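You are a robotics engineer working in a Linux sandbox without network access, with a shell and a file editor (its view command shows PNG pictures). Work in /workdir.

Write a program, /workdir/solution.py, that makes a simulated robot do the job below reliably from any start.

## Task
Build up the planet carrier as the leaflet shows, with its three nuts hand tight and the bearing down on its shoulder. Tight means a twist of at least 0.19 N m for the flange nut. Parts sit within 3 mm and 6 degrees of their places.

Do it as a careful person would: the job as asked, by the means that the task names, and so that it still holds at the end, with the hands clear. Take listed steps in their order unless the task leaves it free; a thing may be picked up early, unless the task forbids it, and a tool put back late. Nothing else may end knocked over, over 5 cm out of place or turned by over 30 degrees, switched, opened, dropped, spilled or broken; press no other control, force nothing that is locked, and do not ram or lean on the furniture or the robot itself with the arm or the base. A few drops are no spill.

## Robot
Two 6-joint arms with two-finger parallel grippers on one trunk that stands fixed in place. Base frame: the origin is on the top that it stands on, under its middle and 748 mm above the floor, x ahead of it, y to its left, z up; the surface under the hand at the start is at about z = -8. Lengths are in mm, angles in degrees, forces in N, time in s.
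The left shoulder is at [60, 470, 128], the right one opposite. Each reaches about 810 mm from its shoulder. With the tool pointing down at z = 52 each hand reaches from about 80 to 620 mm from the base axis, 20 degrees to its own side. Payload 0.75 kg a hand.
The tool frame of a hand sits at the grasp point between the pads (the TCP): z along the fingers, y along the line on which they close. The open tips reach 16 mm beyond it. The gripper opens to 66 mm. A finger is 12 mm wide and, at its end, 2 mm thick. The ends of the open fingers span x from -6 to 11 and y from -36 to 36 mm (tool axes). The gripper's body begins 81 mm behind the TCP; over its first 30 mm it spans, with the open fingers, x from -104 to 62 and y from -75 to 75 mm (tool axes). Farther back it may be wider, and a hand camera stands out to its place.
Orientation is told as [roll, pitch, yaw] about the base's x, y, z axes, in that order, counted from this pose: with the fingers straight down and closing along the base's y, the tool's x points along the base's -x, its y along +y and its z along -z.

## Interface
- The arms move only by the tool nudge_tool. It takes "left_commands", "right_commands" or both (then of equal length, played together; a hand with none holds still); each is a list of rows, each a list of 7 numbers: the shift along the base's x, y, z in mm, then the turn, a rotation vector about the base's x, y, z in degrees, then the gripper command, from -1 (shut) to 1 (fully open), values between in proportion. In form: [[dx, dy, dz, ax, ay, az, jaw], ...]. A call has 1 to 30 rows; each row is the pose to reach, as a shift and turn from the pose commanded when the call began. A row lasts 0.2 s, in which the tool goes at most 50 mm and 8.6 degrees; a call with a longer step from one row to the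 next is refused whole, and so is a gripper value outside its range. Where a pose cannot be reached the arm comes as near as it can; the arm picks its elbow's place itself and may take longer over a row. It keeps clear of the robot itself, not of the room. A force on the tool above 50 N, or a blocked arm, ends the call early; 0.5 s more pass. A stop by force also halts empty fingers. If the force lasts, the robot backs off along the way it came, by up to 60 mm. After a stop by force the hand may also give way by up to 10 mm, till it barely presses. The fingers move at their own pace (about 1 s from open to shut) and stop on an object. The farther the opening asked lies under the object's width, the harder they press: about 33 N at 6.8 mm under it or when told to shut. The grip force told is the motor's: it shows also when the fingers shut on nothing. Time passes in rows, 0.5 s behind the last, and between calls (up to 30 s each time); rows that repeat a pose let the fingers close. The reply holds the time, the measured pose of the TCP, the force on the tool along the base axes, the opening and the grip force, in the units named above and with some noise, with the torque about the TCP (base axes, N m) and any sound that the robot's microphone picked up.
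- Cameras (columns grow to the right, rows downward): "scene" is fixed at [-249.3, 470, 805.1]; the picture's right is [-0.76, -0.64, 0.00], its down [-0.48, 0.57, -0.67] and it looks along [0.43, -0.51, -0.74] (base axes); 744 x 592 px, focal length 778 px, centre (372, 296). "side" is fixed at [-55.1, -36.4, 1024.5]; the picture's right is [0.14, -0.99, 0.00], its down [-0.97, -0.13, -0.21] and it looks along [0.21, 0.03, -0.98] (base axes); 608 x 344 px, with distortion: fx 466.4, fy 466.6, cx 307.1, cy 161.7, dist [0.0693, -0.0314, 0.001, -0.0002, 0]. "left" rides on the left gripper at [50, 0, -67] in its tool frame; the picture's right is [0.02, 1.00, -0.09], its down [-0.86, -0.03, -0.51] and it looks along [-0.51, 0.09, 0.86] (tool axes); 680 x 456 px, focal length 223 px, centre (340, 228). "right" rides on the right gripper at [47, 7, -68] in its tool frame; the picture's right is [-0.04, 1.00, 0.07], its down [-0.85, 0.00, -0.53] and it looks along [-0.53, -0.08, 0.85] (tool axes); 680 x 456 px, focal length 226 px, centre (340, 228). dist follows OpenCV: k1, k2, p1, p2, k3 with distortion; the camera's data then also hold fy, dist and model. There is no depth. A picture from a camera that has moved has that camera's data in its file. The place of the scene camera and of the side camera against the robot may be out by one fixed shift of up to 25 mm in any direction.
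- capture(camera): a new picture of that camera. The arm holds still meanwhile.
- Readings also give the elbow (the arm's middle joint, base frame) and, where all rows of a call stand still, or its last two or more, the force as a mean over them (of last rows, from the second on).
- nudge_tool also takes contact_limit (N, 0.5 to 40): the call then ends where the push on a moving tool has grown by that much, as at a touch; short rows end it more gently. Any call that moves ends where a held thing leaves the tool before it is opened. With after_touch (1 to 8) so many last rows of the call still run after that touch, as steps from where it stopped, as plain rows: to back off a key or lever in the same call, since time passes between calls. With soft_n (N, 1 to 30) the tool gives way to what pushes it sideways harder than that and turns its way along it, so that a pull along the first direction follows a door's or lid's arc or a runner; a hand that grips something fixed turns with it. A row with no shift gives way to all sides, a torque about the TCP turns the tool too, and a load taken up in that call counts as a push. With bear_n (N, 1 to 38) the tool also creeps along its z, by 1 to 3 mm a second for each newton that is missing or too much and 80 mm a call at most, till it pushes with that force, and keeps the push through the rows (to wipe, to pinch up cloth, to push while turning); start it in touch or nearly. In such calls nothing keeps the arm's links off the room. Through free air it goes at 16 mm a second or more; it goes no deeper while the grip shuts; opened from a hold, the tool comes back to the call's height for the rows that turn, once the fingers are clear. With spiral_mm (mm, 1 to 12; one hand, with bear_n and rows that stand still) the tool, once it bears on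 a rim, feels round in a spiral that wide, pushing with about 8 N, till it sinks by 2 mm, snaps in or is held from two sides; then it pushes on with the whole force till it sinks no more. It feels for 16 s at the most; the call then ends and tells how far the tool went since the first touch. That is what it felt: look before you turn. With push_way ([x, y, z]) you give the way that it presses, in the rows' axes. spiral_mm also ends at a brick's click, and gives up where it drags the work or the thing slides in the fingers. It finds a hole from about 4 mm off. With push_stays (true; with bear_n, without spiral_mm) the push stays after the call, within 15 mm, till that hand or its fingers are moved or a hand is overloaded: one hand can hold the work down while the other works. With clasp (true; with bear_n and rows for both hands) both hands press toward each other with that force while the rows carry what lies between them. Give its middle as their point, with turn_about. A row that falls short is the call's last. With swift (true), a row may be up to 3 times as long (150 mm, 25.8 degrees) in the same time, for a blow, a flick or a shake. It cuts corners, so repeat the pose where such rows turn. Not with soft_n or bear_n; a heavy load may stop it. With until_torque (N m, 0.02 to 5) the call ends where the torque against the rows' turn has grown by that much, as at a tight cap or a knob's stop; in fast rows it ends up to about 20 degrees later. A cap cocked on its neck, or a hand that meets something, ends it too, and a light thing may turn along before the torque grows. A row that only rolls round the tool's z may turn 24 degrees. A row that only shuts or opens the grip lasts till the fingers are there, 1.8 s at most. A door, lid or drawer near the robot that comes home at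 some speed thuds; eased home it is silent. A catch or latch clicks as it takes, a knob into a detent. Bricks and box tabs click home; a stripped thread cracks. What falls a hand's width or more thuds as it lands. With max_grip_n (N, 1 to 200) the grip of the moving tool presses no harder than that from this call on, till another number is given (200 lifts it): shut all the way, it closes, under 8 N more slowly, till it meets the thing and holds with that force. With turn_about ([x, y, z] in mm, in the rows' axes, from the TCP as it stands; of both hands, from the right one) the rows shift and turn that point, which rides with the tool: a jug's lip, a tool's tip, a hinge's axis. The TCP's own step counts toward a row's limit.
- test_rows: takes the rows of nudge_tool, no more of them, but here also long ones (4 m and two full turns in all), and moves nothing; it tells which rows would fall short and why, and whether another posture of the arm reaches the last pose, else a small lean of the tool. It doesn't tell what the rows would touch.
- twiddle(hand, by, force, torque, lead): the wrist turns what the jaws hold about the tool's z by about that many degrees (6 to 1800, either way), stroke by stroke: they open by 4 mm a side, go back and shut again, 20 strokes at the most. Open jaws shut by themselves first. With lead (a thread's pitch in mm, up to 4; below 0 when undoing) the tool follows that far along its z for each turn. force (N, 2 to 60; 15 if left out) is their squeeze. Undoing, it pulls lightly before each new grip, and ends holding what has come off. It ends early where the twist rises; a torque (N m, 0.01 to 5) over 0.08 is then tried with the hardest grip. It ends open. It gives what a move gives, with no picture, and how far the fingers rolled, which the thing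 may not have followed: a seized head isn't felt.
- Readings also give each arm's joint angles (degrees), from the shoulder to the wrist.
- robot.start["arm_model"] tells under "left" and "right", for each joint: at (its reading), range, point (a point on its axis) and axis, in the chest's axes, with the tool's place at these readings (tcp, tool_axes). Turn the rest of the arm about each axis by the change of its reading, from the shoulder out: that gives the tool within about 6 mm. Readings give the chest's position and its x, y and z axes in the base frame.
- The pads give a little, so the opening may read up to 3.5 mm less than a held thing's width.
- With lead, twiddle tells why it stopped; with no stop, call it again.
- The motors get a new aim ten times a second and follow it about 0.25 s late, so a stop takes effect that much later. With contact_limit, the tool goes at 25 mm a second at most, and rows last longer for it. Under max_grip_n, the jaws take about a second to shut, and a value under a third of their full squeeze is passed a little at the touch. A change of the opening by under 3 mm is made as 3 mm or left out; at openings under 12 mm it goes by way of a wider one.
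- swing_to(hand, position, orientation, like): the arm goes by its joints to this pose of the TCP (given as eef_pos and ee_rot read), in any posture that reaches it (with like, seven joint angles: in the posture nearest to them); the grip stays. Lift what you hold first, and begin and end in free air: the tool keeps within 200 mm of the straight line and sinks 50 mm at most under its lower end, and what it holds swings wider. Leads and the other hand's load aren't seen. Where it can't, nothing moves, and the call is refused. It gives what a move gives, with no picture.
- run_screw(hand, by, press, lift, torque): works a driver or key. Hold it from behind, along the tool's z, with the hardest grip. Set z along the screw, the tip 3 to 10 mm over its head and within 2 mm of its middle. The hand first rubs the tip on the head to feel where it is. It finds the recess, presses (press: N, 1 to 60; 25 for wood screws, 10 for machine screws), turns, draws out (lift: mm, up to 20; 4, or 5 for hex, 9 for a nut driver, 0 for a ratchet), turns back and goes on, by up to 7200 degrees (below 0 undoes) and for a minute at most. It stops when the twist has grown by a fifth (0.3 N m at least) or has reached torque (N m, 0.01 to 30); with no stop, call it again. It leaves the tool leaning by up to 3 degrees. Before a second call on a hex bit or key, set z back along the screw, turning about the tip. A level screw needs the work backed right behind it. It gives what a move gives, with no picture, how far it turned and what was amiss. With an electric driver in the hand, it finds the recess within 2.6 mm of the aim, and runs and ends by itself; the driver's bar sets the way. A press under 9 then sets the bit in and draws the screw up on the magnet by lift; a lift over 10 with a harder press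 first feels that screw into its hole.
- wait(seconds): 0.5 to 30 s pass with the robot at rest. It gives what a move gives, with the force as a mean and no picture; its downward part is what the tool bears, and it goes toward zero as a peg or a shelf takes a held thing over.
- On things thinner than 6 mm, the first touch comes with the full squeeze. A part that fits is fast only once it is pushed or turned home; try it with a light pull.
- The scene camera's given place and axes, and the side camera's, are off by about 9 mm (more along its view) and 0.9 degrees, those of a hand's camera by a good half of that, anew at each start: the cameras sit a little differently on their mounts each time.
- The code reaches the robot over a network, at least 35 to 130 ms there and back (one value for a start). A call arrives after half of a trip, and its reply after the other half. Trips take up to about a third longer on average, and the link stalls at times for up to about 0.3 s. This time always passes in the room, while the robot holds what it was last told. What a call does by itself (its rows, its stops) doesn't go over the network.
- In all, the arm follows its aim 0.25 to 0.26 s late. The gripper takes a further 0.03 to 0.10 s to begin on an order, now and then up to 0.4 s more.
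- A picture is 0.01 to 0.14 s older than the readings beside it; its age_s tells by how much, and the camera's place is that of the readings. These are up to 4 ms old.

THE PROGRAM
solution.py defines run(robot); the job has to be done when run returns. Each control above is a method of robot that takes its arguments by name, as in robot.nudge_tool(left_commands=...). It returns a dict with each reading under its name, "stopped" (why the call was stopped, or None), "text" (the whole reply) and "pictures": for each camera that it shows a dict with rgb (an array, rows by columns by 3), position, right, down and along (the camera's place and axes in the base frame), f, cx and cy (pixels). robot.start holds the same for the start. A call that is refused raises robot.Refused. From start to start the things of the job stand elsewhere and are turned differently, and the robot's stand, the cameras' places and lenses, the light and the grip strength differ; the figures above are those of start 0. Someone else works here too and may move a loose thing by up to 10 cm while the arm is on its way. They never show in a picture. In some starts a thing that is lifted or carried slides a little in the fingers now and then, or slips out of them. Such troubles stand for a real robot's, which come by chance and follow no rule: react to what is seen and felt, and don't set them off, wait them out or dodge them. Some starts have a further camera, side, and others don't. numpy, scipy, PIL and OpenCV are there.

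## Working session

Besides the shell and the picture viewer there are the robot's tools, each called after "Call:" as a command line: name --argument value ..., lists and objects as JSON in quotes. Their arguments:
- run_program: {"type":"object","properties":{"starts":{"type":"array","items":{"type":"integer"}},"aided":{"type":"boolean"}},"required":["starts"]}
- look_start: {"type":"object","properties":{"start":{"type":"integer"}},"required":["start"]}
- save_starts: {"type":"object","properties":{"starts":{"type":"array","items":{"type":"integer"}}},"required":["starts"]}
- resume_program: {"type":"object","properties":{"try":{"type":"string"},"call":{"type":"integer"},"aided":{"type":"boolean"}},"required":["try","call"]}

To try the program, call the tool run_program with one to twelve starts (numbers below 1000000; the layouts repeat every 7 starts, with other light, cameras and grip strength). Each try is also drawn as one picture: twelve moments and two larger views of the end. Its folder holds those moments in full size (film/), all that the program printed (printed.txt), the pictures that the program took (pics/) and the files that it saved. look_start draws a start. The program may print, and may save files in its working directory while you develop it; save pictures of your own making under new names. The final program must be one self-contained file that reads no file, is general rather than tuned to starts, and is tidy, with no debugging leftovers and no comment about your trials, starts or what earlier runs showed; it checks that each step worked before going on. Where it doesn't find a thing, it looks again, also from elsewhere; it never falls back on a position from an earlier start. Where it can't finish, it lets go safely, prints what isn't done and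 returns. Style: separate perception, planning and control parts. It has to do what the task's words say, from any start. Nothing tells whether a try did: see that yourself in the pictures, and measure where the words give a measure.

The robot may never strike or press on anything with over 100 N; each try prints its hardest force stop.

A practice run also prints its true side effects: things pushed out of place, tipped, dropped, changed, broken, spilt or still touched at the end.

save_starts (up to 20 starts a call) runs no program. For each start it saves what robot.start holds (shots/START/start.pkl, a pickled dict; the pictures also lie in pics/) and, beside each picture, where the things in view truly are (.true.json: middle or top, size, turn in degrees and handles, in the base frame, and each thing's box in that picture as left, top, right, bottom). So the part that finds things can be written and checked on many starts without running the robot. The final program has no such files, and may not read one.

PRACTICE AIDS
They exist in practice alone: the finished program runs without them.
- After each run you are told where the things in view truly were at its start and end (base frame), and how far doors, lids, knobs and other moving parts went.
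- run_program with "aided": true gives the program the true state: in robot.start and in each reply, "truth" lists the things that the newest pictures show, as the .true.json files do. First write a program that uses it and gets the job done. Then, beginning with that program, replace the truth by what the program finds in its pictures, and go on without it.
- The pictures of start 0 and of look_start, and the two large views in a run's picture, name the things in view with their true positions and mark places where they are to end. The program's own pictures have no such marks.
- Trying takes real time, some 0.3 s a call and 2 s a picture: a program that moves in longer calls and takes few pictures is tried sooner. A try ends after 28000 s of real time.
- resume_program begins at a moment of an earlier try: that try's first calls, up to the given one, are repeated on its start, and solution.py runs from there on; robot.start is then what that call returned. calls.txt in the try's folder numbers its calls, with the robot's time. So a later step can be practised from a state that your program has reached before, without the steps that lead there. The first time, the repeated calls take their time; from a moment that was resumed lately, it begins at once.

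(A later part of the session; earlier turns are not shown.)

```bash
cd /workdir && cat src/40_scene.py
```

```text
# ==================================================================================================
# Perception: the scene, and the arms' calibration on it
# ==================================================================================================

VIEW_SPREAD = np.repeat([0.25, 0.05 * DEG], 3)
UNCALIBRATED = np.repeat([20.0, 5 * DEG], 3)
WORK_AREA = (-60.0, -520.0, 400.0, 520.0)
SEEN = 0.3
SURELY_SEEN = 0.45


def camera_rows(points, gradient, eye):
    """Pixels that edge points move along their normals when the camera shifts and turns."""
    return -np.c_[gradient, np.cross(points - eye, gradient)]


def finger_edges(opening):
    points, tangents = [], []
    for finger in fingers(opening):
        for first, last, count in FINGER_EDGES:
            points.append(np.linspace(finger[first], finger[last], count + 2)[1:-1])
            tangents.append(np.tile(unit(finger[last] - finger[first]), (count, 1)))
    return np.vstack(points), np.vstack(tangents)


def fit_freely(part, view, reach):
    """A big part as one view shows it, whose camera may be far from where it is thought to be."""
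    level = level_shifts(reach, 2.0)
    rises = np.arange(-(reach // 8), reach // 8 + 1) * 4.0
    shifts = np.vstack([level + unit(view.camera.p - part.pose.p) * rise for rise in rises])
    turns = all_turns(part.shape) if reach < 8 else np.radians([0, -3, 3, -6, 6])
    part = align(part, [view], (), shifts, turns)
    part = fit(part, [view], spread=UNCALIBRATED, blurs=(4, 3, 3, 2, 2, 1.5, 1, 1))
    return part, agreement(part, [view])


class Relief:
    """The height of what stands around a place, with its outlines drawn a little in and out."""

    REACH, PITCH = 130.0, 2.0

    def __init__(self, parts, place):
        self.corner = place[:2] - self.REACH
        cells = place + level_shifts(self.REACH, self.PITCH)
        self.strides = (int(np.sqrt(len(cells))), 1)
        self.heights = np.full((2, len(cells)), place[2], np.float32)
        for part, (heights, margin) in itertools.product(parts, zip(self.heights, (-2.5, 4.0))):
            solid = apart(cells, part.pose.p) >= part.shape.bore * part.is_upright - margin
            for *centre, radius, top in part.columns():
                inside = (apart(cells[:, :2], centre) < radius + margin) & solid
                heights[inside] = np.maximum(heights[inside], top)

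    def rises(self, part, shifts):
        """For each level shift, the least and the most by which the part must rise to lie on top."""
        skin = part.skin
        cells = np.add.outer(np.int32(shifts[:, :2] / self.PITCH) @ self.strides,
                             np.int32((skin[:, :2] - self.corner) / self.PITCH + 0.5) @ self.strides)
        return (self.heights.take(cells, axis=1, mode="clip") - np.float32(skin[:, 2])).max(axis=2)


class Search:
    """Looks for a part, however it lies, within 30 mm of the place of a probe."""

    DOUBT = 30
    NO_SHIFT = np.zeros((1, 3))

    def __init__(self, probe, views, others):
        self.probe, self.others, self.relief = probe, others, Relief(others, probe.pose.p)
        self.views = sorted(filter(lambda view: view.faces(probe), views),
                            key=lambda view: apart(view.project(probe.pose.p), view.centre * (1, 0.6)))

    def guesses(self):
        """Rough poses in which the shape seems to show, each with a score."""
        probe, shifts, guesses = self.probe, level_shifts(30, 2.0), []
        spun, views = probe.shape.spun(), self.views[:3]
        for turn, needs_prop in all_tilts(spun) if len(views) > 1 else ():
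            pose = Pose(turn @ probe.pose.R, probe.middle - turn[:, 2] * probe.height / 2)
            part = Part(spun, pose, probe.scale)
            least, most = self.relief.rises(part, shifts)
            landings = (shifts + np.outer(least, UP))[(most > least + 0.3) | (not needs_prop)]
            if len(landings):
                part = align(part, views, (), landings)
                score = echoes(part, views, self.others, self.NO_SHIFT, self.DOUBT)[0]
                guesses.append((probe.at(part.pose), score))
        return sorted(guesses, key=lambda guess: -guess[1])[:8]

    def refine(self, part):
        """A guess fitted freely, or as it would rest by itself if that fits as well, and its score."""
        views, others = self.views[:5], self.others
        part = align(part, views, others, box_points(*[(-1.2, 0, 1.2)] * 3), all_turns(part.shape))
        part = fit(part, views, others, np.repeat([3.0, 8 * DEG], 3), blurs=(2.5, 2, 1.5, 1, 1))
        least, most = self.relief.rises(part, self.NO_SHIFT)[:, 0]
        score = agreement(part, views, others, self.DOUBT) - 0.06 if least < 3 and most > -3 else 0.0
        rest = min(part.shape.rests, key=lambda rest: abs(rest * DEG - part.pose.tilt)) * DEG
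        if abs(rest - part.pose.tilt) < 15 * DEG:
            resting, _ = locate(self._resting(part, rest), views, others, 2.0)
            resting_score = agreement(resting, views, others, self.DOUBT)
            if resting_score > score:
                return resting, resting_score
        return part, score

    def _resting(self, part, tilt):
        tipping = heading(azimuth(part.pose.R[:, 2]) + np.pi / 2) * (tilt - part.pose.tilt)
        tipped = part.at(part.pose.stepped(np.r_[0, 0, 0, tipping]))
        tipped.pose = tipped.pose.shifted(part.middle - tipped.middle)
        return part.at(tipped.pose.shifted(UP * self.relief.rises(tipped, self.NO_SHIFT)[0]))


class Scene:
    """What is known: the table's height, the kit's size, the parts and the arms' errors."""

    def __init__(self, chains):
        self.chains = list(chains)
        self.to_mount = dict(KIT)
        self.lost_at = None
        self.reset()

    def reset(self):
        self.table, self.scale, self.parts = -8.0, 1.0, []
        for chain in self.chains:
            chain.errors[:] = 0

    def loose(self, shape):
        return [part for part in self.parts if part.shape is shape]

    def astray(self):
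        """The loose parts that have fallen over or lie on something."""
        return [part for part in self.parts[1:]
                if not part.is_upright or part.pose.p[2] > self.table + 7]

    def missing(self):
        """The kind of each part that is still to be mounted and whose place isn't known."""
        return [shape for shape, count in self.to_mount.items()
                for _ in range(count - len(self.loose(shape)))]

    def note_mounted(self, fitting, place):
        self.carrier.shape = self.carrier.shape.joined(fitting.shape, np.r_[place, fitting.seat])
        self.to_mount[fitting.shape] -= 1

    @property
    def carrier(self):
        return self.parts[0]

    def discover_carrier(self, view):
        """Looks for the carrier in one view of an arm that need not be calibrated."""
        trials = [fit_freely(part, view, 2.0)
                  for scale in np.arange(0.86, 1.16, 0.03)
                  for part in spot(CARRIER, [view], scale, self.table, WORK_AREA, 2, pitch=2.0)]
        part, score = max(trials, key=lambda trial: trial[1], default=(None, 0))
        if score < SEEN:
            return False
        self.scale = part.scale
        self.parts = [part.at(Pose.upright(np.r_[part.pose.p[:2], self.table], part.pose.yaw))]
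        view.camera = self.carrier.pose @ part.pose.inverse() @ view.camera
        return True

    def register(self, view):
        """Places a view's camera by the carrier; False if the view does not show it."""
        best, best_score = None, SEEN
        for reach in (8.0, 32.0):
            part, score = fit_freely(self.carrier, view, reach)
            if score > best_score:
                best, best_score = part, score
            if score > 0.5:
                break
        if best:
            view.camera = self.carrier.pose @ best.pose.inverse() @ view.camera
        return best is not None

    def misfit(self, view):
        """How far the carrier seems to shift if the camera is put where the arm's model has it."""
        seen = view.camera.inverse().apply(self.carrier.pose.p)
        return np.linalg.norm(view.chain.camera(view.q).apply(seen) - self.carrier.pose.p)

    def adjust(self, views, blurs):
        """Bundle adjustment: fits the cameras, the arms' errors and the scene to all views."""
        spread = np.concatenate([Chain.ERROR_SPREAD] * len(self.chains) + [(8.0, 0.08)]
                                + [(30.0, 30.0, 0.5)] * len(self.parts))
        for blur in blurs:
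            state = np.concatenate([chain.errors for chain in self.chains]
                                   + [(self.table + 8, self.scale - 1), [0] * 3 * len(self.parts)])
            normal, right, solved = np.diag(spread ** -2.0), -state / spread ** 2, []
            for view in views:
                system = self._equations(view, blur, len(spread))
                system = system.T @ system
                solved.append(np.linalg.solve(system[:6, :6], system[:6, 6:]))
                reduced = system[6:-1, 6:] - system[6:-1, :6] @ solved[-1]
                normal, right = normal + reduced[:, :-1], right + reduced[:, -1]
            step = np.linalg.solve(normal, right)
            for view, camera in zip(views, solved):
                view.camera = view.camera.stepped(camera @ np.r_[-step, 1])
            self._apply(step)

    def _equations(self, view, blur, count):
        """Weighted rows of one view: its camera's step, the common unknowns, the wanted value."""
        errors = len(Chain.ERROR_SPREAD)
        own, common = 6 + errors * self.chains.index(view.chain), 6 + errors * len(self.chains)
        tie = np.zeros((6, count + 7))
        tie[:, :6] = np.eye(6)
        tie[:, own:own + errors] = -view.chain.error_jacobian(view.q)
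        tie[:, -1] = view.camera.step_to(view.chain.camera(view.q))
        blocks = [tie / VIEW_SPREAD[:, None]]

        mount, (points, tangents) = view.chain.mount(), finger_edges(view.opening)
        normals = view.normals(points, tangents, mount)
        offset, weight = view.nearest_edges(view.project(points, mount), normals, 2 * blur)
        rows = np.zeros((len(points), count + 7))
        gradient = view.gradient(points, normals, mount)
        rows[:, own + errors - 6:own + errors] = camera_rows(points, gradient, mount.p)
        rows[:, -1] = offset
        blocks.append(rows * np.sqrt(0.005 * weight)[:, None])

        for index, part in enumerate(self.parts):
            matched = view.faces(part) and view.match(part, self.parts, blur)
            if matched and (len(self.parts) == 1 or agreement(part, [view], self.parts) > 0.2):
                points, gradient, offset, weight = matched
                arms, first = points - part.pose.p, common + 2 + 3 * index
                rows = np.zeros((len(points), count + 7))
                rows[:, :6] = camera_rows(points, gradient, view.camera.p)
                rows[:, common] = gradient[:, 2]
                rows[:, common + 1] = (gradient * arms).sum(1) / self.scale * (index == 0)
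                rows[:, first:first + 3] = np.c_[gradient[:, :2], np.cross(arms, gradient)[:, 2]]
                rows[:, -1] = offset
                blocks.append(rows * np.sqrt(weight)[:, None])
        return np.vstack(blocks)

    def _apply(self, step):
        for chain in self.chains:
            chain.errors, step = chain.errors + step[:len(chain.errors)], step[len(chain.errors):]
        self.table, self.scale = self.table + step[0], self.scale + step[1]
        for part, (x, y, turn) in zip(self.parts, step[2:].reshape(-1, 3)):
            part.pose, part.scale = part.pose.stepped(np.r_[x, y, step[0], 0, 0, turn]), self.scale

    def detect(self, shape, views, count):
        """Up to `count` parts of a shape that stand on the table and are not yet in the scene."""
        trials = []
        for part in spot(shape, views, self.scale, self.table, WORK_AREA, 3 * len(self.parts) + 6):
            near = [view for view in views if view.faces(part)]
            if near and has_room(part, self.parts):
                trials.append(locate(part, near, self.parts, 2.0))
        return likeliest(trials, SEEN)[:count]

    def tiles(self, targets, reach):
        """Places on the table, 60 mm apart, that cover what lies within reach of the targets."""
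        tiles = box_points(np.arange(-100, 520, 60), np.arange(-600, 601, 60), [self.table])
        return tiles[apart(tiles[:, None, :2], np.array(targets)[:, :2]).min(axis=1) < reach]

    def scan(self, shape, views, tiles, least):
        """Parts of a kind around the tiles, however they lie, that are not yet in the scene."""
        others = self.parts[1:] if shape is self.carrier.shape else self.parts
        views = [view.without(others) for view in views]
        searches = [Search(Part(shape, Pose.upright(tile, self.carrier.pose.yaw), self.scale), views,
                           [other for other in others if apart(other.pose.p, tile) < 200])
                    for tile in tiles]
        guesses = sorted(((search, *guess) for search in searches for guess in search.guesses()),
                         key=lambda guess: -guess[2])
        trials = [search.refine(part) for search, part, _ in guesses[:40]]
        P('scan', shape.name, [(p.middle.round().tolist(), round(p.pose.tilt / DEG), round(azimuth(p.pose.R[:, 2]) / DEG), round(float(s), 2)) for p, s in sorted(trials, key=lambda t: -t[1])[:4]])  #dev
        return likeliest(trials, least)

    def follow(self, part, view, hidden_by=(), trust=1.0):
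        """Measures a part anew; returns how far it has moved, or None if it is not to be seen."""
        others = [other for other in self.parts if other is not part] + list(hidden_by)
        z = self.table if part.pose.p[2] < self.table + 7 else part.pose.p[2]
        level = part.at(Pose.upright((*part.pose.p[:2], z), part.pose.yaw)) if part.is_upright else part
        found = fit(level, [view], others, np.r_[trust, trust, ON_TABLE[2:5], trust / part.radius])
        score = agreement(found, [view], others)
        moved, moved_score = locate(level, [view], others, 6.0)
        if moved_score > score + 0.08:
            found, score = moved, moved_score
        P('follow', part.shape.name, found.pose.p - part.pose.p, round(wrap(found.pose.yaw - part.pose.yaw) / DEG, 1), round(score, 2), round(moved_score, 2)); draw(view, [found] + others, 'follow')  #dev
        if score < SEEN:
            return None
        distance, part.pose = apart(found.pose.p, part.pose.p), found.pose
        return distance

    def refresh(self, views):
        """Measures anew the parts that the views should show; returns those that they don't."""
        gone = []
        for part in self.parts:
            near = [view for view in views
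                    if view.faces(part) and len(view.evidence(part, self.parts)) > 40]
            if len(near) > 1:
                found, score = locate(part, near, self.parts, 6.0)
                P('refresh', part.shape.name, found.pose.p - part.pose.p, len(near), round(score, 2))  #dev
                if score > SEEN:
                    part.pose = found.pose
                else:
                    gone.append(part)
        return gone

    def seated(self, fitting, place):
        """The part as it is to sit on the carrier."""
        pose = Pose.upright(self.carrier.point((*place, fitting.seat)), self.carrier.pose.yaw)
        return Part(fitting.shape, pose, self.scale)

    def on_seat(self, fitting, place, views, least):
        """The part that the views show on its counterpart and how far it stands proud, or None."""
        seated, big = self.seated(fitting, place), fitting.shape is COVER
        way = (fitting.entry - fitting.seat) * self.scale
        part = align(seated, views, self.parts, np.outer(np.arange(-2, way + 4, 0.5), UP),
                     (0.0,) if big else all_turns(fitting.shape))
        slack = np.r_[0.15, 0.15, 3.0, 0.2 * DEG, 0.2 * DEG, 0.1] * (10 if big else 1)
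        part = fit(part, views, self.parts, slack)
        score, proud = agreement(part, views, self.parts), part.pose.p[2] - seated.pose.p[2]
        P('on_seat', part.shape.name, round(proud, 2), round(score, 2), round(part.pose.tilt / DEG, 1)); draw(views[0], [part, self.carrier], 'seat')  #dev
        return (part, proud) if score > least and proud < way - 2.5 else None


def has_room(part, others):
    columns = np.vstack([other.columns() for other in others] + [MAST[:1]])
    return (apart(columns[:, :2], part.middle[:2]) - columns[:, 2]).min() > 0.75 * part.radius - 2


def likeliest(trials, least):
    """Of parts with their scores, the best first, those that reach `least` and don't overlap."""
    found = []
    for part, score in sorted(trials, key=lambda trial: -trial[1]):
        if score > least and has_room(part, found):
            found.append(part)
    return found


def measure_hold(load, view):
    """A held part as it sits in the tool now, for it may have slid; None if it isn't seen."""
    big = load.shape is COVER
    tilt = (2.0 if big else 0.1) * DEG
    before = load.at(view.tool @ load.pose)
    turns = all_turns(load.shape) if not big else np.radians(np.arange(-20, 21, 2))
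    slid = align(before, [view], (), np.outer(np.arange(-10, 16, 0.5), UP), turns)
    slid = fit(slid, [view], (), np.r_[0.3, 0.3, 3.0, tilt, tilt, 0.1])
    score = agreement(slid, [view])
    P('hold', load.shape.name, view.tool.R.T @ (slid.pose.p - before.pose.p), view.tool.R.T @ before.pose.step_to(slid.pose)[3:] / DEG, round(agreement(before, [view]), 2), round(score, 2)); draw(view, [slid], 'hold')  #dev
    return slid.at(view.tool.inverse() @ slid.pose) if score > SEEN else None
```

```bash
cd /workdir && cat src/50_plan.py
```

```text
# ==================================================================================================
# Planning
# ==================================================================================================

HOVER = 36.0
FINGER_ROOM = 14.0
GRIP_TURN = 10 * DEG
STEEPNESS = 2.4
AROUND = ring(1.0, 0.0, 12)[0]
WIDE_OPEN = 66.0
PAD = np.array([3.0, 0.0, 11.0])  # midway between the pads' ends, in tool axes
PAD_ON_AXIS = PAD * UP
LEANS = np.radians(np.arange(-56, 57, 8))
FINGER_SECTIONS = np.array([(-70, -32, 24, 8, 40), (-40, -22, 20, 5, 26), (-10, -11, 14, 2, 12),
                            (16, -2, 9, 0, 2)], float)  # z, then the spans in x and in y


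def finger_points():
    layers = []
    for z in np.linspace(-70, 16, 15):
        x0, x1, y0, y1 = (np.interp(z, FINGER_SECTIONS[:, 0], c) for c in FINGER_SECTIONS.T[1:])
        layers.append(box_points(np.linspace(x0, x1, 5), np.linspace(y0, y1, 3), [z]))
    return np.vstack(layers)


FINGER_POINTS = finger_points()
BODY_POINTS = np.vstack([
    box_points(np.linspace(-104, 62, 7), np.linspace(-75, 75, 7), (-81, -110)),
    box_points((-140, -50, 0, 50), (-50, 0, 50), (-145,)),
    box_points((-50, 0, 50), (-50, 0, 50), (-200,)),
    box_points((35, 55, 75), (-22, 0, 22), (-58, -90))])


def gripper_points(opening):
    finger = FINGER_POINTS + (0, opening / 2, 0)
    return np.vstack([finger, finger * (1, -1, 1), BODY_POINTS])


def opening_for(width):
    return min(width + FINGER_ROOM, WIDE_OPEN)


def pinching(point, yaw, lean=0.0, pad=PAD):
    """The tool with its pads at a point, or a little above it if they lean."""
    tool = tool_pose((0, 0, 0), yaw, lean)
    return tool.shifted(point + 5 * abs(lean) * UP - tool.apply(pad))


def grips(part, lean):
    """The poses in which the tool can stand around an upright part."""
    pad = PAD_ON_AXIS if part.shape is NUT and not lean else PAD
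    return [pinching(part.point(part.shape.pinch), part.pose.yaw + turn, lean, pad)
            for turn in np.arange(0, 359 * DEG, NUT.period if part.shape is NUT else GRIP_TURN)]


def odd_grips(part, lean):
    """The poses in which the tool can pinch a part, however that lies, each with the width."""
    if part.is_upright:
        yield from ((tool, part.width) for tool in grips(part, lean))
        return
    axis, length, floor = part.pose.R[:, 2], part.shape.height, part.skin[:, 2].min()
    pinches = [(rotation(axis * turn) @ heading(azimuth(axis) + np.pi / 2), *pinch)
               for turn in np.arange(0, 359 * DEG, GRIP_TURN) for pinch in part.shape.pinches]
    for line, width, height in pinches + [(way * axis, length, length / 2) for way in (1, -1)]:
        if abs(line[2]) > np.sin(26 * DEG):
            continue
        tool = tool_pose((0, 0, 0), azimuth(line) - np.pi / 2, roll=np.arcsin(line[2]))
        tool = tool.stepped(np.r_[0, 0, 0, line * lean])
        tool = tool.shifted(part.point(UP * height) - 1.5 * UP - tool.apply(PAD))
        points = tool.apply(gripper_points(width * part.scale + 2))
        rise = max(floor - points[:, 2].min(), 0.0)
        if rise < 3.5 and not part.hides(points + UP * rise, tool.apply(-1e4 * UP), 0.0).any():
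            yield tool.shifted(UP * rise), width * part.scale


def setting_down(load, place, yaw, lean):
    """The tool's pose in which its load just touches the table at a place."""
    tool = tool_pose((0, 0, 0), yaw, lean)
    placed = load.at(tool @ load.pose)
    return tool.shifted(place - np.r_[placed.middle[:2], placed.skin[:, 2].min()])


def holding(load, target, like):
    """The tool's pose, turned about as `like` is, that has its load upright at the target."""
    turn = wrap(like.yaw - (target @ load.pose.inverse()).yaw)
    if load.shape is COVER:
        turn -= wrap(turn, COVER.period)
    return target @ Pose.upright((0, 0, 0), turn) @ load.pose.inverse()


def home(chain):
    position = np.array([190.0, 0.62 * chain.shoulder[1], 200.0])
    return tool_pose(position, azimuth(position - chain.shoulder))


class Move(NamedTuple):
    """How an arm takes a part and where it lets go."""
    chain: Chain
    part: Part
    width: float  # of the part between the pads
    opening: float  # of the fingers as they come down
    grip: Pose  # of the tool, in the part's axes
    release: Pose  # of the tool


class Planner:
    """Chooses poses and routes that the arms reach and that keep clear of everything."""

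    def __init__(self, scene):
        self.scene = scene
        shoulders = [chain.shoulder[:2] for chain in scene.chains]
        self.stand = np.vstack([MAST] + [[(*xy, 110, 25), (*xy, 65, 150)] for xy in shoulders])
        self.open_table = np.vstack([xy + 200 * AROUND[:, :2] for xy in shoulders])
        self.chance = np.random.default_rng(0)

    # ---- room ------------------------------------------------------------------------------------

    def _columns(self, ignore=(), above=-np.inf):
        parts = [part.columns() for part in self.scene.parts if part not in ignore]
        columns = np.vstack([np.zeros((0, 4))] + parts)
        return columns[columns[:, 3] > above]

    def _inside(self, points):
        """How far points keep from the unseen room.

        The table is free where parts have been; beyond, things may rise like a steep board.
        """
        free = [part.pose.p + (part.radius + 30) * AROUND for part in self.scene.parts]
        free = np.vstack([self.open_table] + [points[:, :2] for points in free])
        hull = self.open_table = cv2.convexHull(np.float32(free))[:, 0]
        outward = unit(np.roll(hull, -1, axis=0) - hull) @ [[0, -1], [1, 0]]
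        beyond = (points[:, :2] @ outward.T - (hull @ outward.T).max(axis=0)).max(axis=1)
        return (points[:, 2] - self.scene.table) / STEEPNESS - beyond

    def clearance(self, tool, opening, columns=None):
        """The gripper's least distance from the parts, the robot's stand and the unseen room."""
        points = tool.apply(gripper_points(opening))
        columns = np.vstack([self.stand, self._columns() if columns is None else columns])
        columns = columns[(columns[:, 3] > points[:, 2].min()) & (apart(columns[:, :3], tool.p) < 330)]
        beside = np.hypot(points[:, :1] - columns[:, 0], points[:, 1:2] - columns[:, 1]) - columns[:, 2]
        return min(np.maximum(beside, points[:, 2:] - columns[:, 3]).min(initial=np.inf),
                   self._inside(points).min(), tool.apply(BODY_POINTS)[:, 2].min() - self.scene.table - 4)

    def free_spots(self, part):
        """Roomy places on the table, those first that lie on a short way to the carrier."""
        spots = box_points(np.arange(50, 260, 15), np.arange(-330, 331, 15), [self.scene.table])
        columns = np.vstack([self._columns([part]), self.stand + (0, 0, 30, 0)])
        room = (apart(spots[:, None, :2], columns[:, :2]) - columns[:, 2]).min(axis=1)
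        room = np.minimum(room, self._inside(spots)) - part.radius
        way = apart(spots, part.pose.p) + 2 * apart(spots, self.scene.carrier.pose.p)
        chosen = []
        for i in np.argsort(way - 8 * np.minimum(room, 45)):
            if room[i] > 14 and all(apart(spots[i], other) > 45 for other in chosen):
                chosen.append(spots[i])
        return chosen[:8]

    # ---- views -----------------------------------------------------------------------------------

    def viewpoint(self, chain, target, height, turn=0.0, lean=0.0, roll=0.0):
        """A tool pose whose camera sees `target`; `turn` counts from the way the arm points."""
        yaw = azimuth(target[:2] - chain.shoulder[:2]) + turn
        tool = tool_pose((0, 0, self.scene.table + height), yaw, lean, roll)
        camera = tool @ chain.mount()
        sight = camera.R @ (0, -0.35, 1)
        seen = camera.p + sight * (self.scene.table - camera.p[2]) / sight[2]
        return tool.shifted(np.r_[target[:2] - seen[:2], 0])

    def is_safe(self, chain, tool):
        q = chain.solve(tool) if self.clearance(tool, WIDE_OPEN) > 12 else None
        return q is not None and q[2] > 28 * DEG

    def calibration_poses(self, chain):
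        """Views of the carrier in which each wrist joint takes several angles."""
        variants = itertools.cycle([(150, 5, 0), (108, -8, 14), (125, 20, -14), (105, 0, 0),
                                    (135, 16, 16), (115, -6, -16)])
        for turn, (height, *tilt) in zip(np.linspace(-120, 120, 16), variants):
            pose = self.viewpoint(chain, self.scene.carrier.pose.p, height, *np.radians([turn, *tilt]))
            if self.is_safe(chain, pose):
                yield pose

    def survey_poses(self, chain, targets, turn, lowest):
        """For each target the lowest safe view from right above it, if there is one."""
        poses = []
        for target in targets:
            choices = (self.viewpoint(chain, target, height, (turn + more) * DEG, 12 * DEG)
                       for height in range(lowest, 231, 30) for more in (0, 25, -25, 50, -50, 80, -80))
            poses += itertools.islice((pose for pose in choices if self.is_safe(chain, pose)), 1)
        return poses

    # ---- routes ----------------------------------------------------------------------------------

    def route(self, chain, q, goal, opening, load, stride):
        """Joint angles up, across and down to the goal, in an arc around the mast if need be."""
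        points, floor = gripper_points(opening), 95.0
        if load:
            points = np.vstack([points, load.skin])
            floor = max([part.height for part in self.scene.parts[1:]] + [15]) + 10
        best, best_clearance = None, -np.inf
        lines = (chain.path(q, between + [goal], stride) for between in ([], [home(chain)]))
        for line, lift, bulge in itertools.product(filter(None, lines), (0, 60), (0, 35, 80)):
            tools = [chain.tool(angles) for angles in [q] + line]
            tools = [tool.shifted(bulge * np.sin(phase) * heading(azimuth(tool.p)))
                     for tool, phase in zip(tools, np.linspace(0, np.pi, len(tools)))]
            tools = self._raised(tools, points, floor + lift)
            path = chain.path(q, tools + [goal], 1.3 * stride)
            clearances = [self.clearance(tool, opening) for tool in tools]
            if path and min(clearances) > best_clearance + 2:
                best, best_clearance = path, min(clearances)
                if best_clearance > min(14, clearances[0], clearances[-1]) - 2:
                    break
        if best is None:
            raise Failure("the arm has no way there")
        return best

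    def _raised(self, tools, points, floor):
        """The poses at heights that take the given points of the tool over everything."""
        columns, heights = self._columns(), []
        for tool in tools:
            placed = tool.apply(points)
            near = apart(placed[:, None, :2], columns[:, :2]) - columns[:, 2] < 20
            over = np.where(near, columns[:, 3] + 18, -np.inf)
            needed = np.maximum(over.max(axis=1, initial=self.scene.table + floor),
                                placed[:, 2] + STEEPNESS * (6 - self._inside(placed)))
            heights.append(tool.p[2] + (needed - placed[:, 2]).max())
        places = np.array([tool.p for tool in tools])
        heights = np.maximum(heights, places[[0, -1], 2].min())
        heights[[0, -1]] = np.maximum(heights[[0, -1]], places[[0, -1], 2])
        along = np.cumsum(np.r_[0, apart(places[1:], places[:-1])])
        heights = (heights - np.abs(along[:, None] - along)).max(axis=1)
        return [tool.shifted(UP * (z - tool.p[2])) for tool, z in zip(tools, heights)]

    # ---- grips -----------------------------------------------------------------------------------

    @staticmethod
    def _ease(chain, tool):
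        """How easily the arm comes down to a pose; -inf if it doesn't."""
        q = chain.solve(tool) if apart(tool.p, chain.shoulder) < 750 else None
        above = None if q is None else chain.solve(tool.shifted(UP * 90), q)
        if (above is None or above[2] < 32 * DEG or q[4] < 20 * DEG or above[4] < 12 * DEG
                or max(abs(q[5]), abs(above[5])) > 160 * DEG):
            return -np.inf
        return -abs(q[5])

    def _rate(self, chain, tools, width, ignore):
        """How good each pose is for the tool to come down to; -inf for those that won't do."""
        columns = self._columns(ignore)
        rooms = [self.clearance(tool, opening_for(width), columns) for tool in tools]
        return np.array([min(room, 9.0) + self._ease(chain, tool) if room > 2 else -np.inf
                         for tool, room in zip(tools, rooms)])

    def plan_reach(self, part):
        """The arm and the pose that suit best to stand upright around a part."""
        tools = grips(part, 0.0)
        merits = np.array([self._rate(chain, tools, part.width, ()) for chain in self.scene.chains])
        if merits.max() == -np.inf:
            raise Failure("no hand can get at the %s" % part.shape.name)
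        i, j = best_index(merits)
        return self.scene.chains[i], tools[j]

    def plan_mounting(self, parts, seated):
        """How one of the parts gets from where it stands onto the seat; None if none does."""
        parts = [part for part in parts if part.shape is seated.shape and part.is_upright]
        for lean in np.radians([0] if seated.shape is NUT else [0, 8, -8]) if parts else ():
            releases, best, best_merit = grips(seated, lean), None, -np.inf
            for chain in self.scene.chains:
                ends = self._rate(chain, releases, seated.width, parts)
                for part in parts if ends.max() > -np.inf else ():
                    tools = grips(part, lean)
                    merits = np.add.outer(self._rate(chain, tools, part.width, [part]), ends)
                    merits -= apart(part.pose.p, seated.pose.p) / 50
                    if part.shape is COVER:
                        turns = np.subtract(*np.indices(merits.shape)) * GRIP_TURN
                        merits[np.abs(wrap(turns, COVER.period)) > DEG] = -np.inf
                    i, j = best_index(merits)
                    if merits[i, j] > best_merit:
                        best_merit = merits[i, j]
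                        best = Move(chain, part, part.width, opening_for(part.width),
                                    part.pose.inverse() @ tools[i], releases[j])
            if best:
                return best
        return None

    # ---- parts that can't be mounted from where they are -------------------------------------------

    def plan_rescue(self, part, seated):
        """How a part gets to stand at a better place, or a step toward that; None if it can't."""
        spots = self.free_spots(part)
        if part.shape is seated.shape:
            spots = [spot for spot in spots if self._mounts_from(part, spot, seated)]
        if part.is_upright:
            spots = [spot for spot in spots if np.linalg.norm(spot - part.pose.p) > 12]
        reaches = functools.lru_cache(None)(lambda chain, tool: self._ease(chain, tool) > -np.inf)
        options = sorted(itertools.product(self.scene.chains, self._rescues(part)),
                         key=lambda option: apart(option[0].shoulder, part.pose.p) / 100 - option[1][0])
        hopeless = set()
        for chain, (_, tool, width, opening, lean, rest) in options:
            if reaches(chain, tool):
                load = part.at(tool.inverse() @ part.pose)
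                kind = (chain, lean, rest, setting_down(load, np.zeros(3), 0.0, lean).p[2] // 4)
                release = kind not in hopeless and self._release(chain, part, load, width, lean, spots)
                if release:
                    return Move(chain, part, width, opening, load.pose.inverse(), release)
                hopeless.add(kind)
        return None

    def _mounts_from(self, part, spot, seated):
        pose, part.pose = part.pose, Pose.upright(spot)
        move = self.plan_mounting([part], seated)
        part.pose = pose
        return move is not None

    def _rescues(self, part):
        """Merit, tool pose, width, opening, lean at letting go and the part's tilt after that.

        Chance has a small share in the merit, so that a grip that has failed isn't tried for ever.
        """
        columns = self._columns([part], above=part.skin[:, 2].min() + 3)
        for lean in LEANS[2:-2]:
            for tool, width in odd_grips(part, lean):
                margin, opening = max((self._margin(part, tool, width, gap, columns), width + 2 * gap)
                                      for gap in (FINGER_ROOM / 2, 4.5, 2.5))
                if margin < 0.5:
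                    continue
                merit = (2 * margin - 6 * abs(tool.R[2, 1]) - 5 * lean ** 2 - width / 10
                         + self.chance.normal(0, 0.3))
                axis = tool.R.T @ part.pose.R[:, 2]
                for final in LEANS:
                    tilt = np.arccos(np.clip(-axis @ (-np.sin(final), 0, np.cos(final)), -1, 1))
                    rest, fall = part.shape.settling(tilt / DEG)
                    yield merit - 5 * final ** 2 - (rest + fall) / 9, tool, width, opening, final, rest

    def _margin(self, part, tool, width, gap, columns):
        """By how much the open fingers may stray as they come straight down to a grip."""
        opening = width + 2 * gap
        if part.hides(tool.apply(gripper_points(opening)), tool.p + 1e4 * UP, 1.0).any():
            return 0.0
        return min(self.clearance(tool, opening, columns), 1 + gap / 2)

    def _release(self, chain, part, load, width, lean, spots):
        """The best pose to let go of a load at the first spot that has one, or None."""
        for spot in spots:
            tools = [setting_down(load, spot, yaw * DEG, lean) for yaw in range(0, 360, 20)]
            merits = self._rate(chain, tools, width, [part])
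            for i in np.argsort(-merits):
                if merits[i] > -np.inf and self._can_go_on(part, tools[i] @ load.pose):
                    return tools[i]
        return None

    def _can_go_on(self, part, pose):
        """Whether a part that is let go in a pose stands then, or can be taken from its head's side."""
        if part.shape.settling(pose.tilt / DEG)[0] in (0, 180):
            return True
        pinch = np.r_[part.at(pose).point(part.shape.pinch)[:2], self.scene.table + part.radius]
        tools = [pinching(pinch, azimuth(way * pose.R[:, 2]), way * 40 * DEG) for way in (1, -1)]
        return any(self._rate(chain, tools, part.width, [part]).max() > -np.inf
                   for chain in self.scene.chains)

    # ---- screwing ----------------------------------------------------------------------------------

    def roll_range(self, chain, q, opening):
        """The angles between which the last joint can roll without the gripper meeting anything."""
        ends = []
        for way in (-1, 1):
            end = q[5]
            for angle in np.arange(q[5], way * 166 * DEG, way * 5 * DEG):
                if self.clearance(chain.tool(np.r_[q[:5], angle]), opening) < 2:
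                    break
                end = angle
            ends.append(end)
        return ends
```

```bash
cd /workdir && cat src/60_arm.py
```

```text
# ==================================================================================================
# Control: one arm
# ==================================================================================================

class Arm:
    """Moves one arm.  Its joints are soft and stick, so it is steered by what they read."""

    STIFFNESS = np.repeat([200e3, 30e3], 3)  # N mm per radian

    def __init__(self, robot, hand):
        self.robot, self.hand = robot, hand
        self.chain = Chain(robot.start["arm_model"][hand], robot.start["chest position"])
        self._read(robot.start)
        self.aim, self.aim_is_sure = self.q.copy(), False
        self.unloaded, self.lead = 0.0, np.zeros(6)
        self.asked_opening = WIDE_OPEN
        self.chain.told_mount = self.told.inverse() @ read_camera(robot.start["pictures"][hand])

    def _read(self, reply):
        self.told = read_tool(reply, self.hand)
        angles = np.radians(reply[self.hand + "_joint angles"])[MOVING_JOINTS]
        self.q = self.chain.joints_of(self.told, angles)
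        self.opening = reply[self.hand + "_opening"]
        self.squeeze = reply[self.hand + "_grasp_force"]
        self.lift = reply[self.hand + "_ft_force"][2]
        self.twist = reply[self.hand + "_torque"][2]
        self.stopped = reply["stopped"]

    @property
    def tool(self):
        return self.chain.tool(self.q)

    def look(self):
        picture = self.robot.capture(camera=self.hand)["pictures"][self.hand]
        self.q = self.chain.joints_of(read_camera(picture) @ self.chain.told_mount.inverse(), self.q)
        return View(picture, self.chain, self.q, self.opening)

    def _send(self, aims, **options):
        """One call that leads the arm through the given joint aims."""
        start, rows = self.chain.told_tool(self.aim), [np.zeros(7)]
        for aim in aims:
            step = start.step_to(self.chain.told_tool(aim))
            turn = step[3:] / DEG
            if np.linalg.norm(turn - rows[-1][3:6]) > 180:
                turn -= 360 * unit(turn)
            rows.append(np.r_[step[:3], turn, 2 * self.asked_opening / WIDE_OPEN - 1])
        options[self.hand + "_commands"] = np.round(rows[1:], 4).tolist()
        try:
            self._read(self.robot.nudge_tool(**options))
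        except self.robot.Refused as refusal:
            raise Failure("a move was refused: %s" % refusal) from None
        self.aim = (self.q if self.stopped else aims[-1]).copy()
        if self.stopped:
            P('STOP', self.stopped)  #dev
            self.aim_is_sure = False
            if "until_torque" not in options:
                raise Failure("the arm %s" % self.stopped)

    def confirm_aim(self):
        """Rows count from the robot's own aim; where that isn't known exactly, this sets it."""
        if self.aim_is_sure:
            return
        tool = self.chain.told_tool(self.aim)
        try:
            self._read(self.robot.swing_to(hand=self.hand, position=tool.p.tolist(),
                                           orientation=told_angles(tool),
                                           like=np.insert(self.aim / DEG, 2, 0).tolist()))
        except self.robot.Refused as refusal:  #dev
            P('SWING REFUSED', refusal); return  #dev
        except self.robot.Refused:
            return
        self.aim_is_sure = not self.stopped
        if self.stopped:
            self.aim = self.q.copy()

    def follow(self, path):
        """Moves through joint angles, and ends within some mm of the last."""
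        for chunk in np.array_split(path + path[-1:], 1 + len(path) // 22):
            self._send(chunk)

    def glide(self, goal, stride=33.0):
        path = self.chain.path(self.aim, [goal], stride)
        if path is None:
            raise Failure("a pose is out of reach")
        self.follow(path)

    def rise(self, height):
        self.glide(self.chain.tool(self.aim).shifted(UP * height), 10.0)

    def _ease_to(self, aim, rows):
        rows = max(rows, 1 + int(np.abs(aim - self.aim).sum() / (8 * DEG)))
        self._send(np.linspace(self.aim, aim, rows + 1)[1:])

    def miss(self, goal, tip):
        """Where a point of the tool is, counted from where it is at the goal."""
        return self.tool.apply(tip) - goal.apply(tip)

    def _step(self, goal, tip, drop, firmly):
        """Sinks by `drop` and steers `tip` toward the plumb line through its goal.

        The wrist sticks least, so it does the fine steering.
        """
        wanted = self.chain.solve(goal.shifted(UP * self.miss(goal, tip)[2]), self.q)
        if wanted is None:
            raise Failure("a pose is out of reach")
        miss, jacobian = wanted - self.q, self.chain.jacobian(self.q, self.tool.apply(tip))
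        change = miss * np.r_[[0.6 if firmly else 0.15] * 3, 0, 0, 0.6]
        sideways = (jacobian @ (0.7 * miss - 0.5 * change))[:2]
        change[3:5] = np.linalg.solve(jacobian[:2, 3:5], sideways)
        change += np.linalg.solve(jacobian, [0, 0, -drop, 0, 0, 0])
        self._ease_to(self.aim + change, 2)

    def descend(self, goal, tip, tolerance):
        """Sinks along the plumb line to about the goal, ever slower; False if it meets something."""
        unloaded = self.lift
        for _ in range(40):
            miss = self.miss(goal, tip)
            height, off = miss[2], np.hypot(*miss[:2])
            if -2.0 < height < 1.0 and off < tolerance:
                break
            if self.lift - unloaded > 9.0:
                return False
            if height < 1.0:
                tolerance += 0.08
            drop = np.clip(height / 3, 1.5, 8) if height >= 1.0 else 0.6 * height
            self._step(goal, tip, drop, height > 10 or off > 2.5)
        return True

    def _give(self, force, tip):
        """How far the joints' aims must lead for the tip to press down with a force."""
        return -force * self.chain.jacobian(self.q, self.tool.apply(tip))[2] / self.STIFFNESS

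    def tare(self):
        """Notes, in free air, what the arm reads and how its aim leads when it bears nothing."""
        self.unloaded, self.lead = self.lift, self.aim - self.q

    def press(self, tip, depth, force):
        """Pushes straight down till the tip has sunk by `depth` or no longer sinks under `force`."""
        start, sunk, push = self.tool, 0.0, np.clip(self.lift - self.unloaded - 3, 0, force)
        for _ in range(40):
            ahead = min(2.5 if sunk < 3 else 5.0, depth + 1.5 - sunk)
            aim = self.chain.solve(start.shifted(-UP * (sunk + ahead)), self.q)
            if aim is None:
                break
            self._ease_to(aim + self.lead + self._give(push, tip), 2)
            before, sunk, load = sunk, -self.miss(start, tip)[2], self.lift - self.unloaded
            P('  press', self.miss(start, tip).round(1), round(push, 1), self.lift, self.opening)  #dev
            if sunk > depth or (load > force and sunk < before + 0.5):
                break
            if sunk < before + 0.6 * ahead:
                push = min(push + np.clip(0.6 * (force + 1.5 - load), -3, 2 + push / 2), 1.3 * force)
            else:
                push = max(push - 1.0, 0.0)
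        return sunk

    def relax(self):
        """Takes the load off after pressing."""
        self._ease_to(self.q + self.lead, 4)

    def roll(self, angle, pace, drop=0.0, rest=0, **options):
        """Turns the last joint, by `pace` a row, while the tool sinks; then rests for some rows."""
        change = np.linalg.solve(self.chain.jacobian(self.q, self.tool.p), [0, 0, -drop, 0, 0, 0])
        change[5] += angle
        aims = np.linspace(self.aim, self.aim + change, 2 + int(abs(angle) / pace))[1:]
        aims = np.vstack([aims] + [aims[-1]] * rest)
        for chunk in np.array_split(aims, 1 + len(aims) // 30):
            self._send(chunk, **options)
            if self.stopped:
                return

    def set_opening(self, opening):
        self.asked_opening = min(opening, WIDE_OPEN)
        for _ in range(4):
            self._send([self.aim] * 3)
            if abs(self.opening - self.asked_opening) < 3 or (not opening and self.squeeze > 15):
                return


# ==================================================================================================
# Control: taking, carrying and putting down
# ==================================================================================================

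class Hands:
    """Works with one arm at a time, while the other one waits at its home."""

    def __init__(self, arms, scene, planner):
        self.arms, self.scene, self.planner = arms, scene, planner
        self.arm = None
        self.load = None  # the part that is held, posed in tool axes
        self.taken_at = None

    def draw_back(self):
        for arm in self.arms:
            arm.glide(home(arm.chain))
            arm.confirm_aim()
        self.arm = None

    def park(self):
        if self.arm:
            self.travel(self.arm.chain, home(self.arm.chain))
            self.arm = None

    def travel(self, chain, goal, opening=None):
        """Takes an arm to a pose in free air; its fingers go to `opening` once they have risen."""
        if self.arm and self.arm.chain is not chain:
            self.park()
        arm = self.arm = next(arm for arm in self.arms if arm.chain is chain)
        opening = opening or arm.asked_opening
        path = self.planner.route(chain, arm.aim, goal, max(opening, arm.opening), self.load,
                                  20.0 if self.load else 33.0)
        if opening != arm.asked_opening:
            rising = sum(apart(chain.tool(q).p, chain.tool(arm.aim).p) < 1 for q in path[:5])
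            if 0 < rising < len(path):
                arm.follow(path[:rising])
                path = path[rising:]
        arm.asked_opening = opening
        arm.follow(path)
        arm.confirm_aim()
        return arm

    def holds(self, width):
        return 0.6 * width < self.arm.opening < width + 1.0

    def take(self, move):
        """Comes down on a part, watching it all the way, and grips it."""
        part = move.part
        over_top = part.skin[:, 2].max() - (part.pose @ move.grip).apply(PAD)[2] + 12

        def grip(rise=0.0):
            return (part.pose @ move.grip).shifted(UP * rise)

        arm = self.travel(move.chain, grip(over_top + 22), move.opening)
        P('TAKE', arm.robot.n, arm.hand, part.shape.name, part.pose.p, (arm.q / DEG).round())  #dev
        self._confirm(part, 4.0)
        clear = arm.descend(grip(over_top), PAD, 2.0)
        self._confirm(part, 1.5)
        if not (clear and arm.descend(grip(), PAD, 0.8)):
            raise Failure("the fingers met something beside the %s" % part.shape.name)
        arm.set_opening(0.0)
        P('shut', arm.miss(grip(), PAD), arm.opening - move.width)  #dev
        if not self.holds(move.width):
            raise Failure("the fingers missed the %s" % part.shape.name)
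        self.scene.follow(part, arm.look(), trust=2.0)
        self.scene.parts.remove(part)
        self.load, self.taken_at = part.at(arm.tool.inverse() @ part.pose), arm.tool

    def _confirm(self, part, leeway):
        moved = self.scene.follow(part, self.arm.look(), trust=2.0)
        if moved is None or moved > leeway:
            raise Failure("the %s has moved" % part.shape.name)

    def check_load(self):
        """Looks how the load sits in the fingers now; returns that view."""
        view = self.arm.look()
        load = measure_hold(self.load, view) if self.holds(self.load.width) else None
        if load is None:
            raise Failure("the %s has slipped" % self.load.shape.name)
        self.load = load
        return view

    def put_down(self, release):
        """Lowers the load until it touches, with the tool at about the given pose, and lets go."""
        arm = self.travel(self.arm.chain, release.shifted(UP * HOVER))
        P('PUT', arm.robot.n, release.p, (arm.q / DEG).round()); draw(arm.look(), [self.load.at(arm.tool @ self.load.pose)], 'put')  #dev
        arm.descend(release.shifted(UP * 16), PAD, 4.0)
        arm.tare()
        arm.press(PAD, arm.miss(release, PAD)[2] + 6, 4.0)
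        arm.relax()
        self.scene.lost_at = arm.tool.apply(PAD)
        self.let_go()

    def let_go(self):
        self.load = None
        self.arm.set_opening(opening_for(self.arm.opening + 2))

    def get_free(self):
        """After a failure: puts back what is still held, and opens the hand."""
        arm = self.arm
        if arm is None:
            return
        self.scene.lost_at = arm.tool.apply(PAD)
        if not arm.asked_opening:
            arm.set_opening(0.0)
            if self.load and arm.opening > 6:
                self.put_down(self.taken_at)
            else:
                self.let_go()
```

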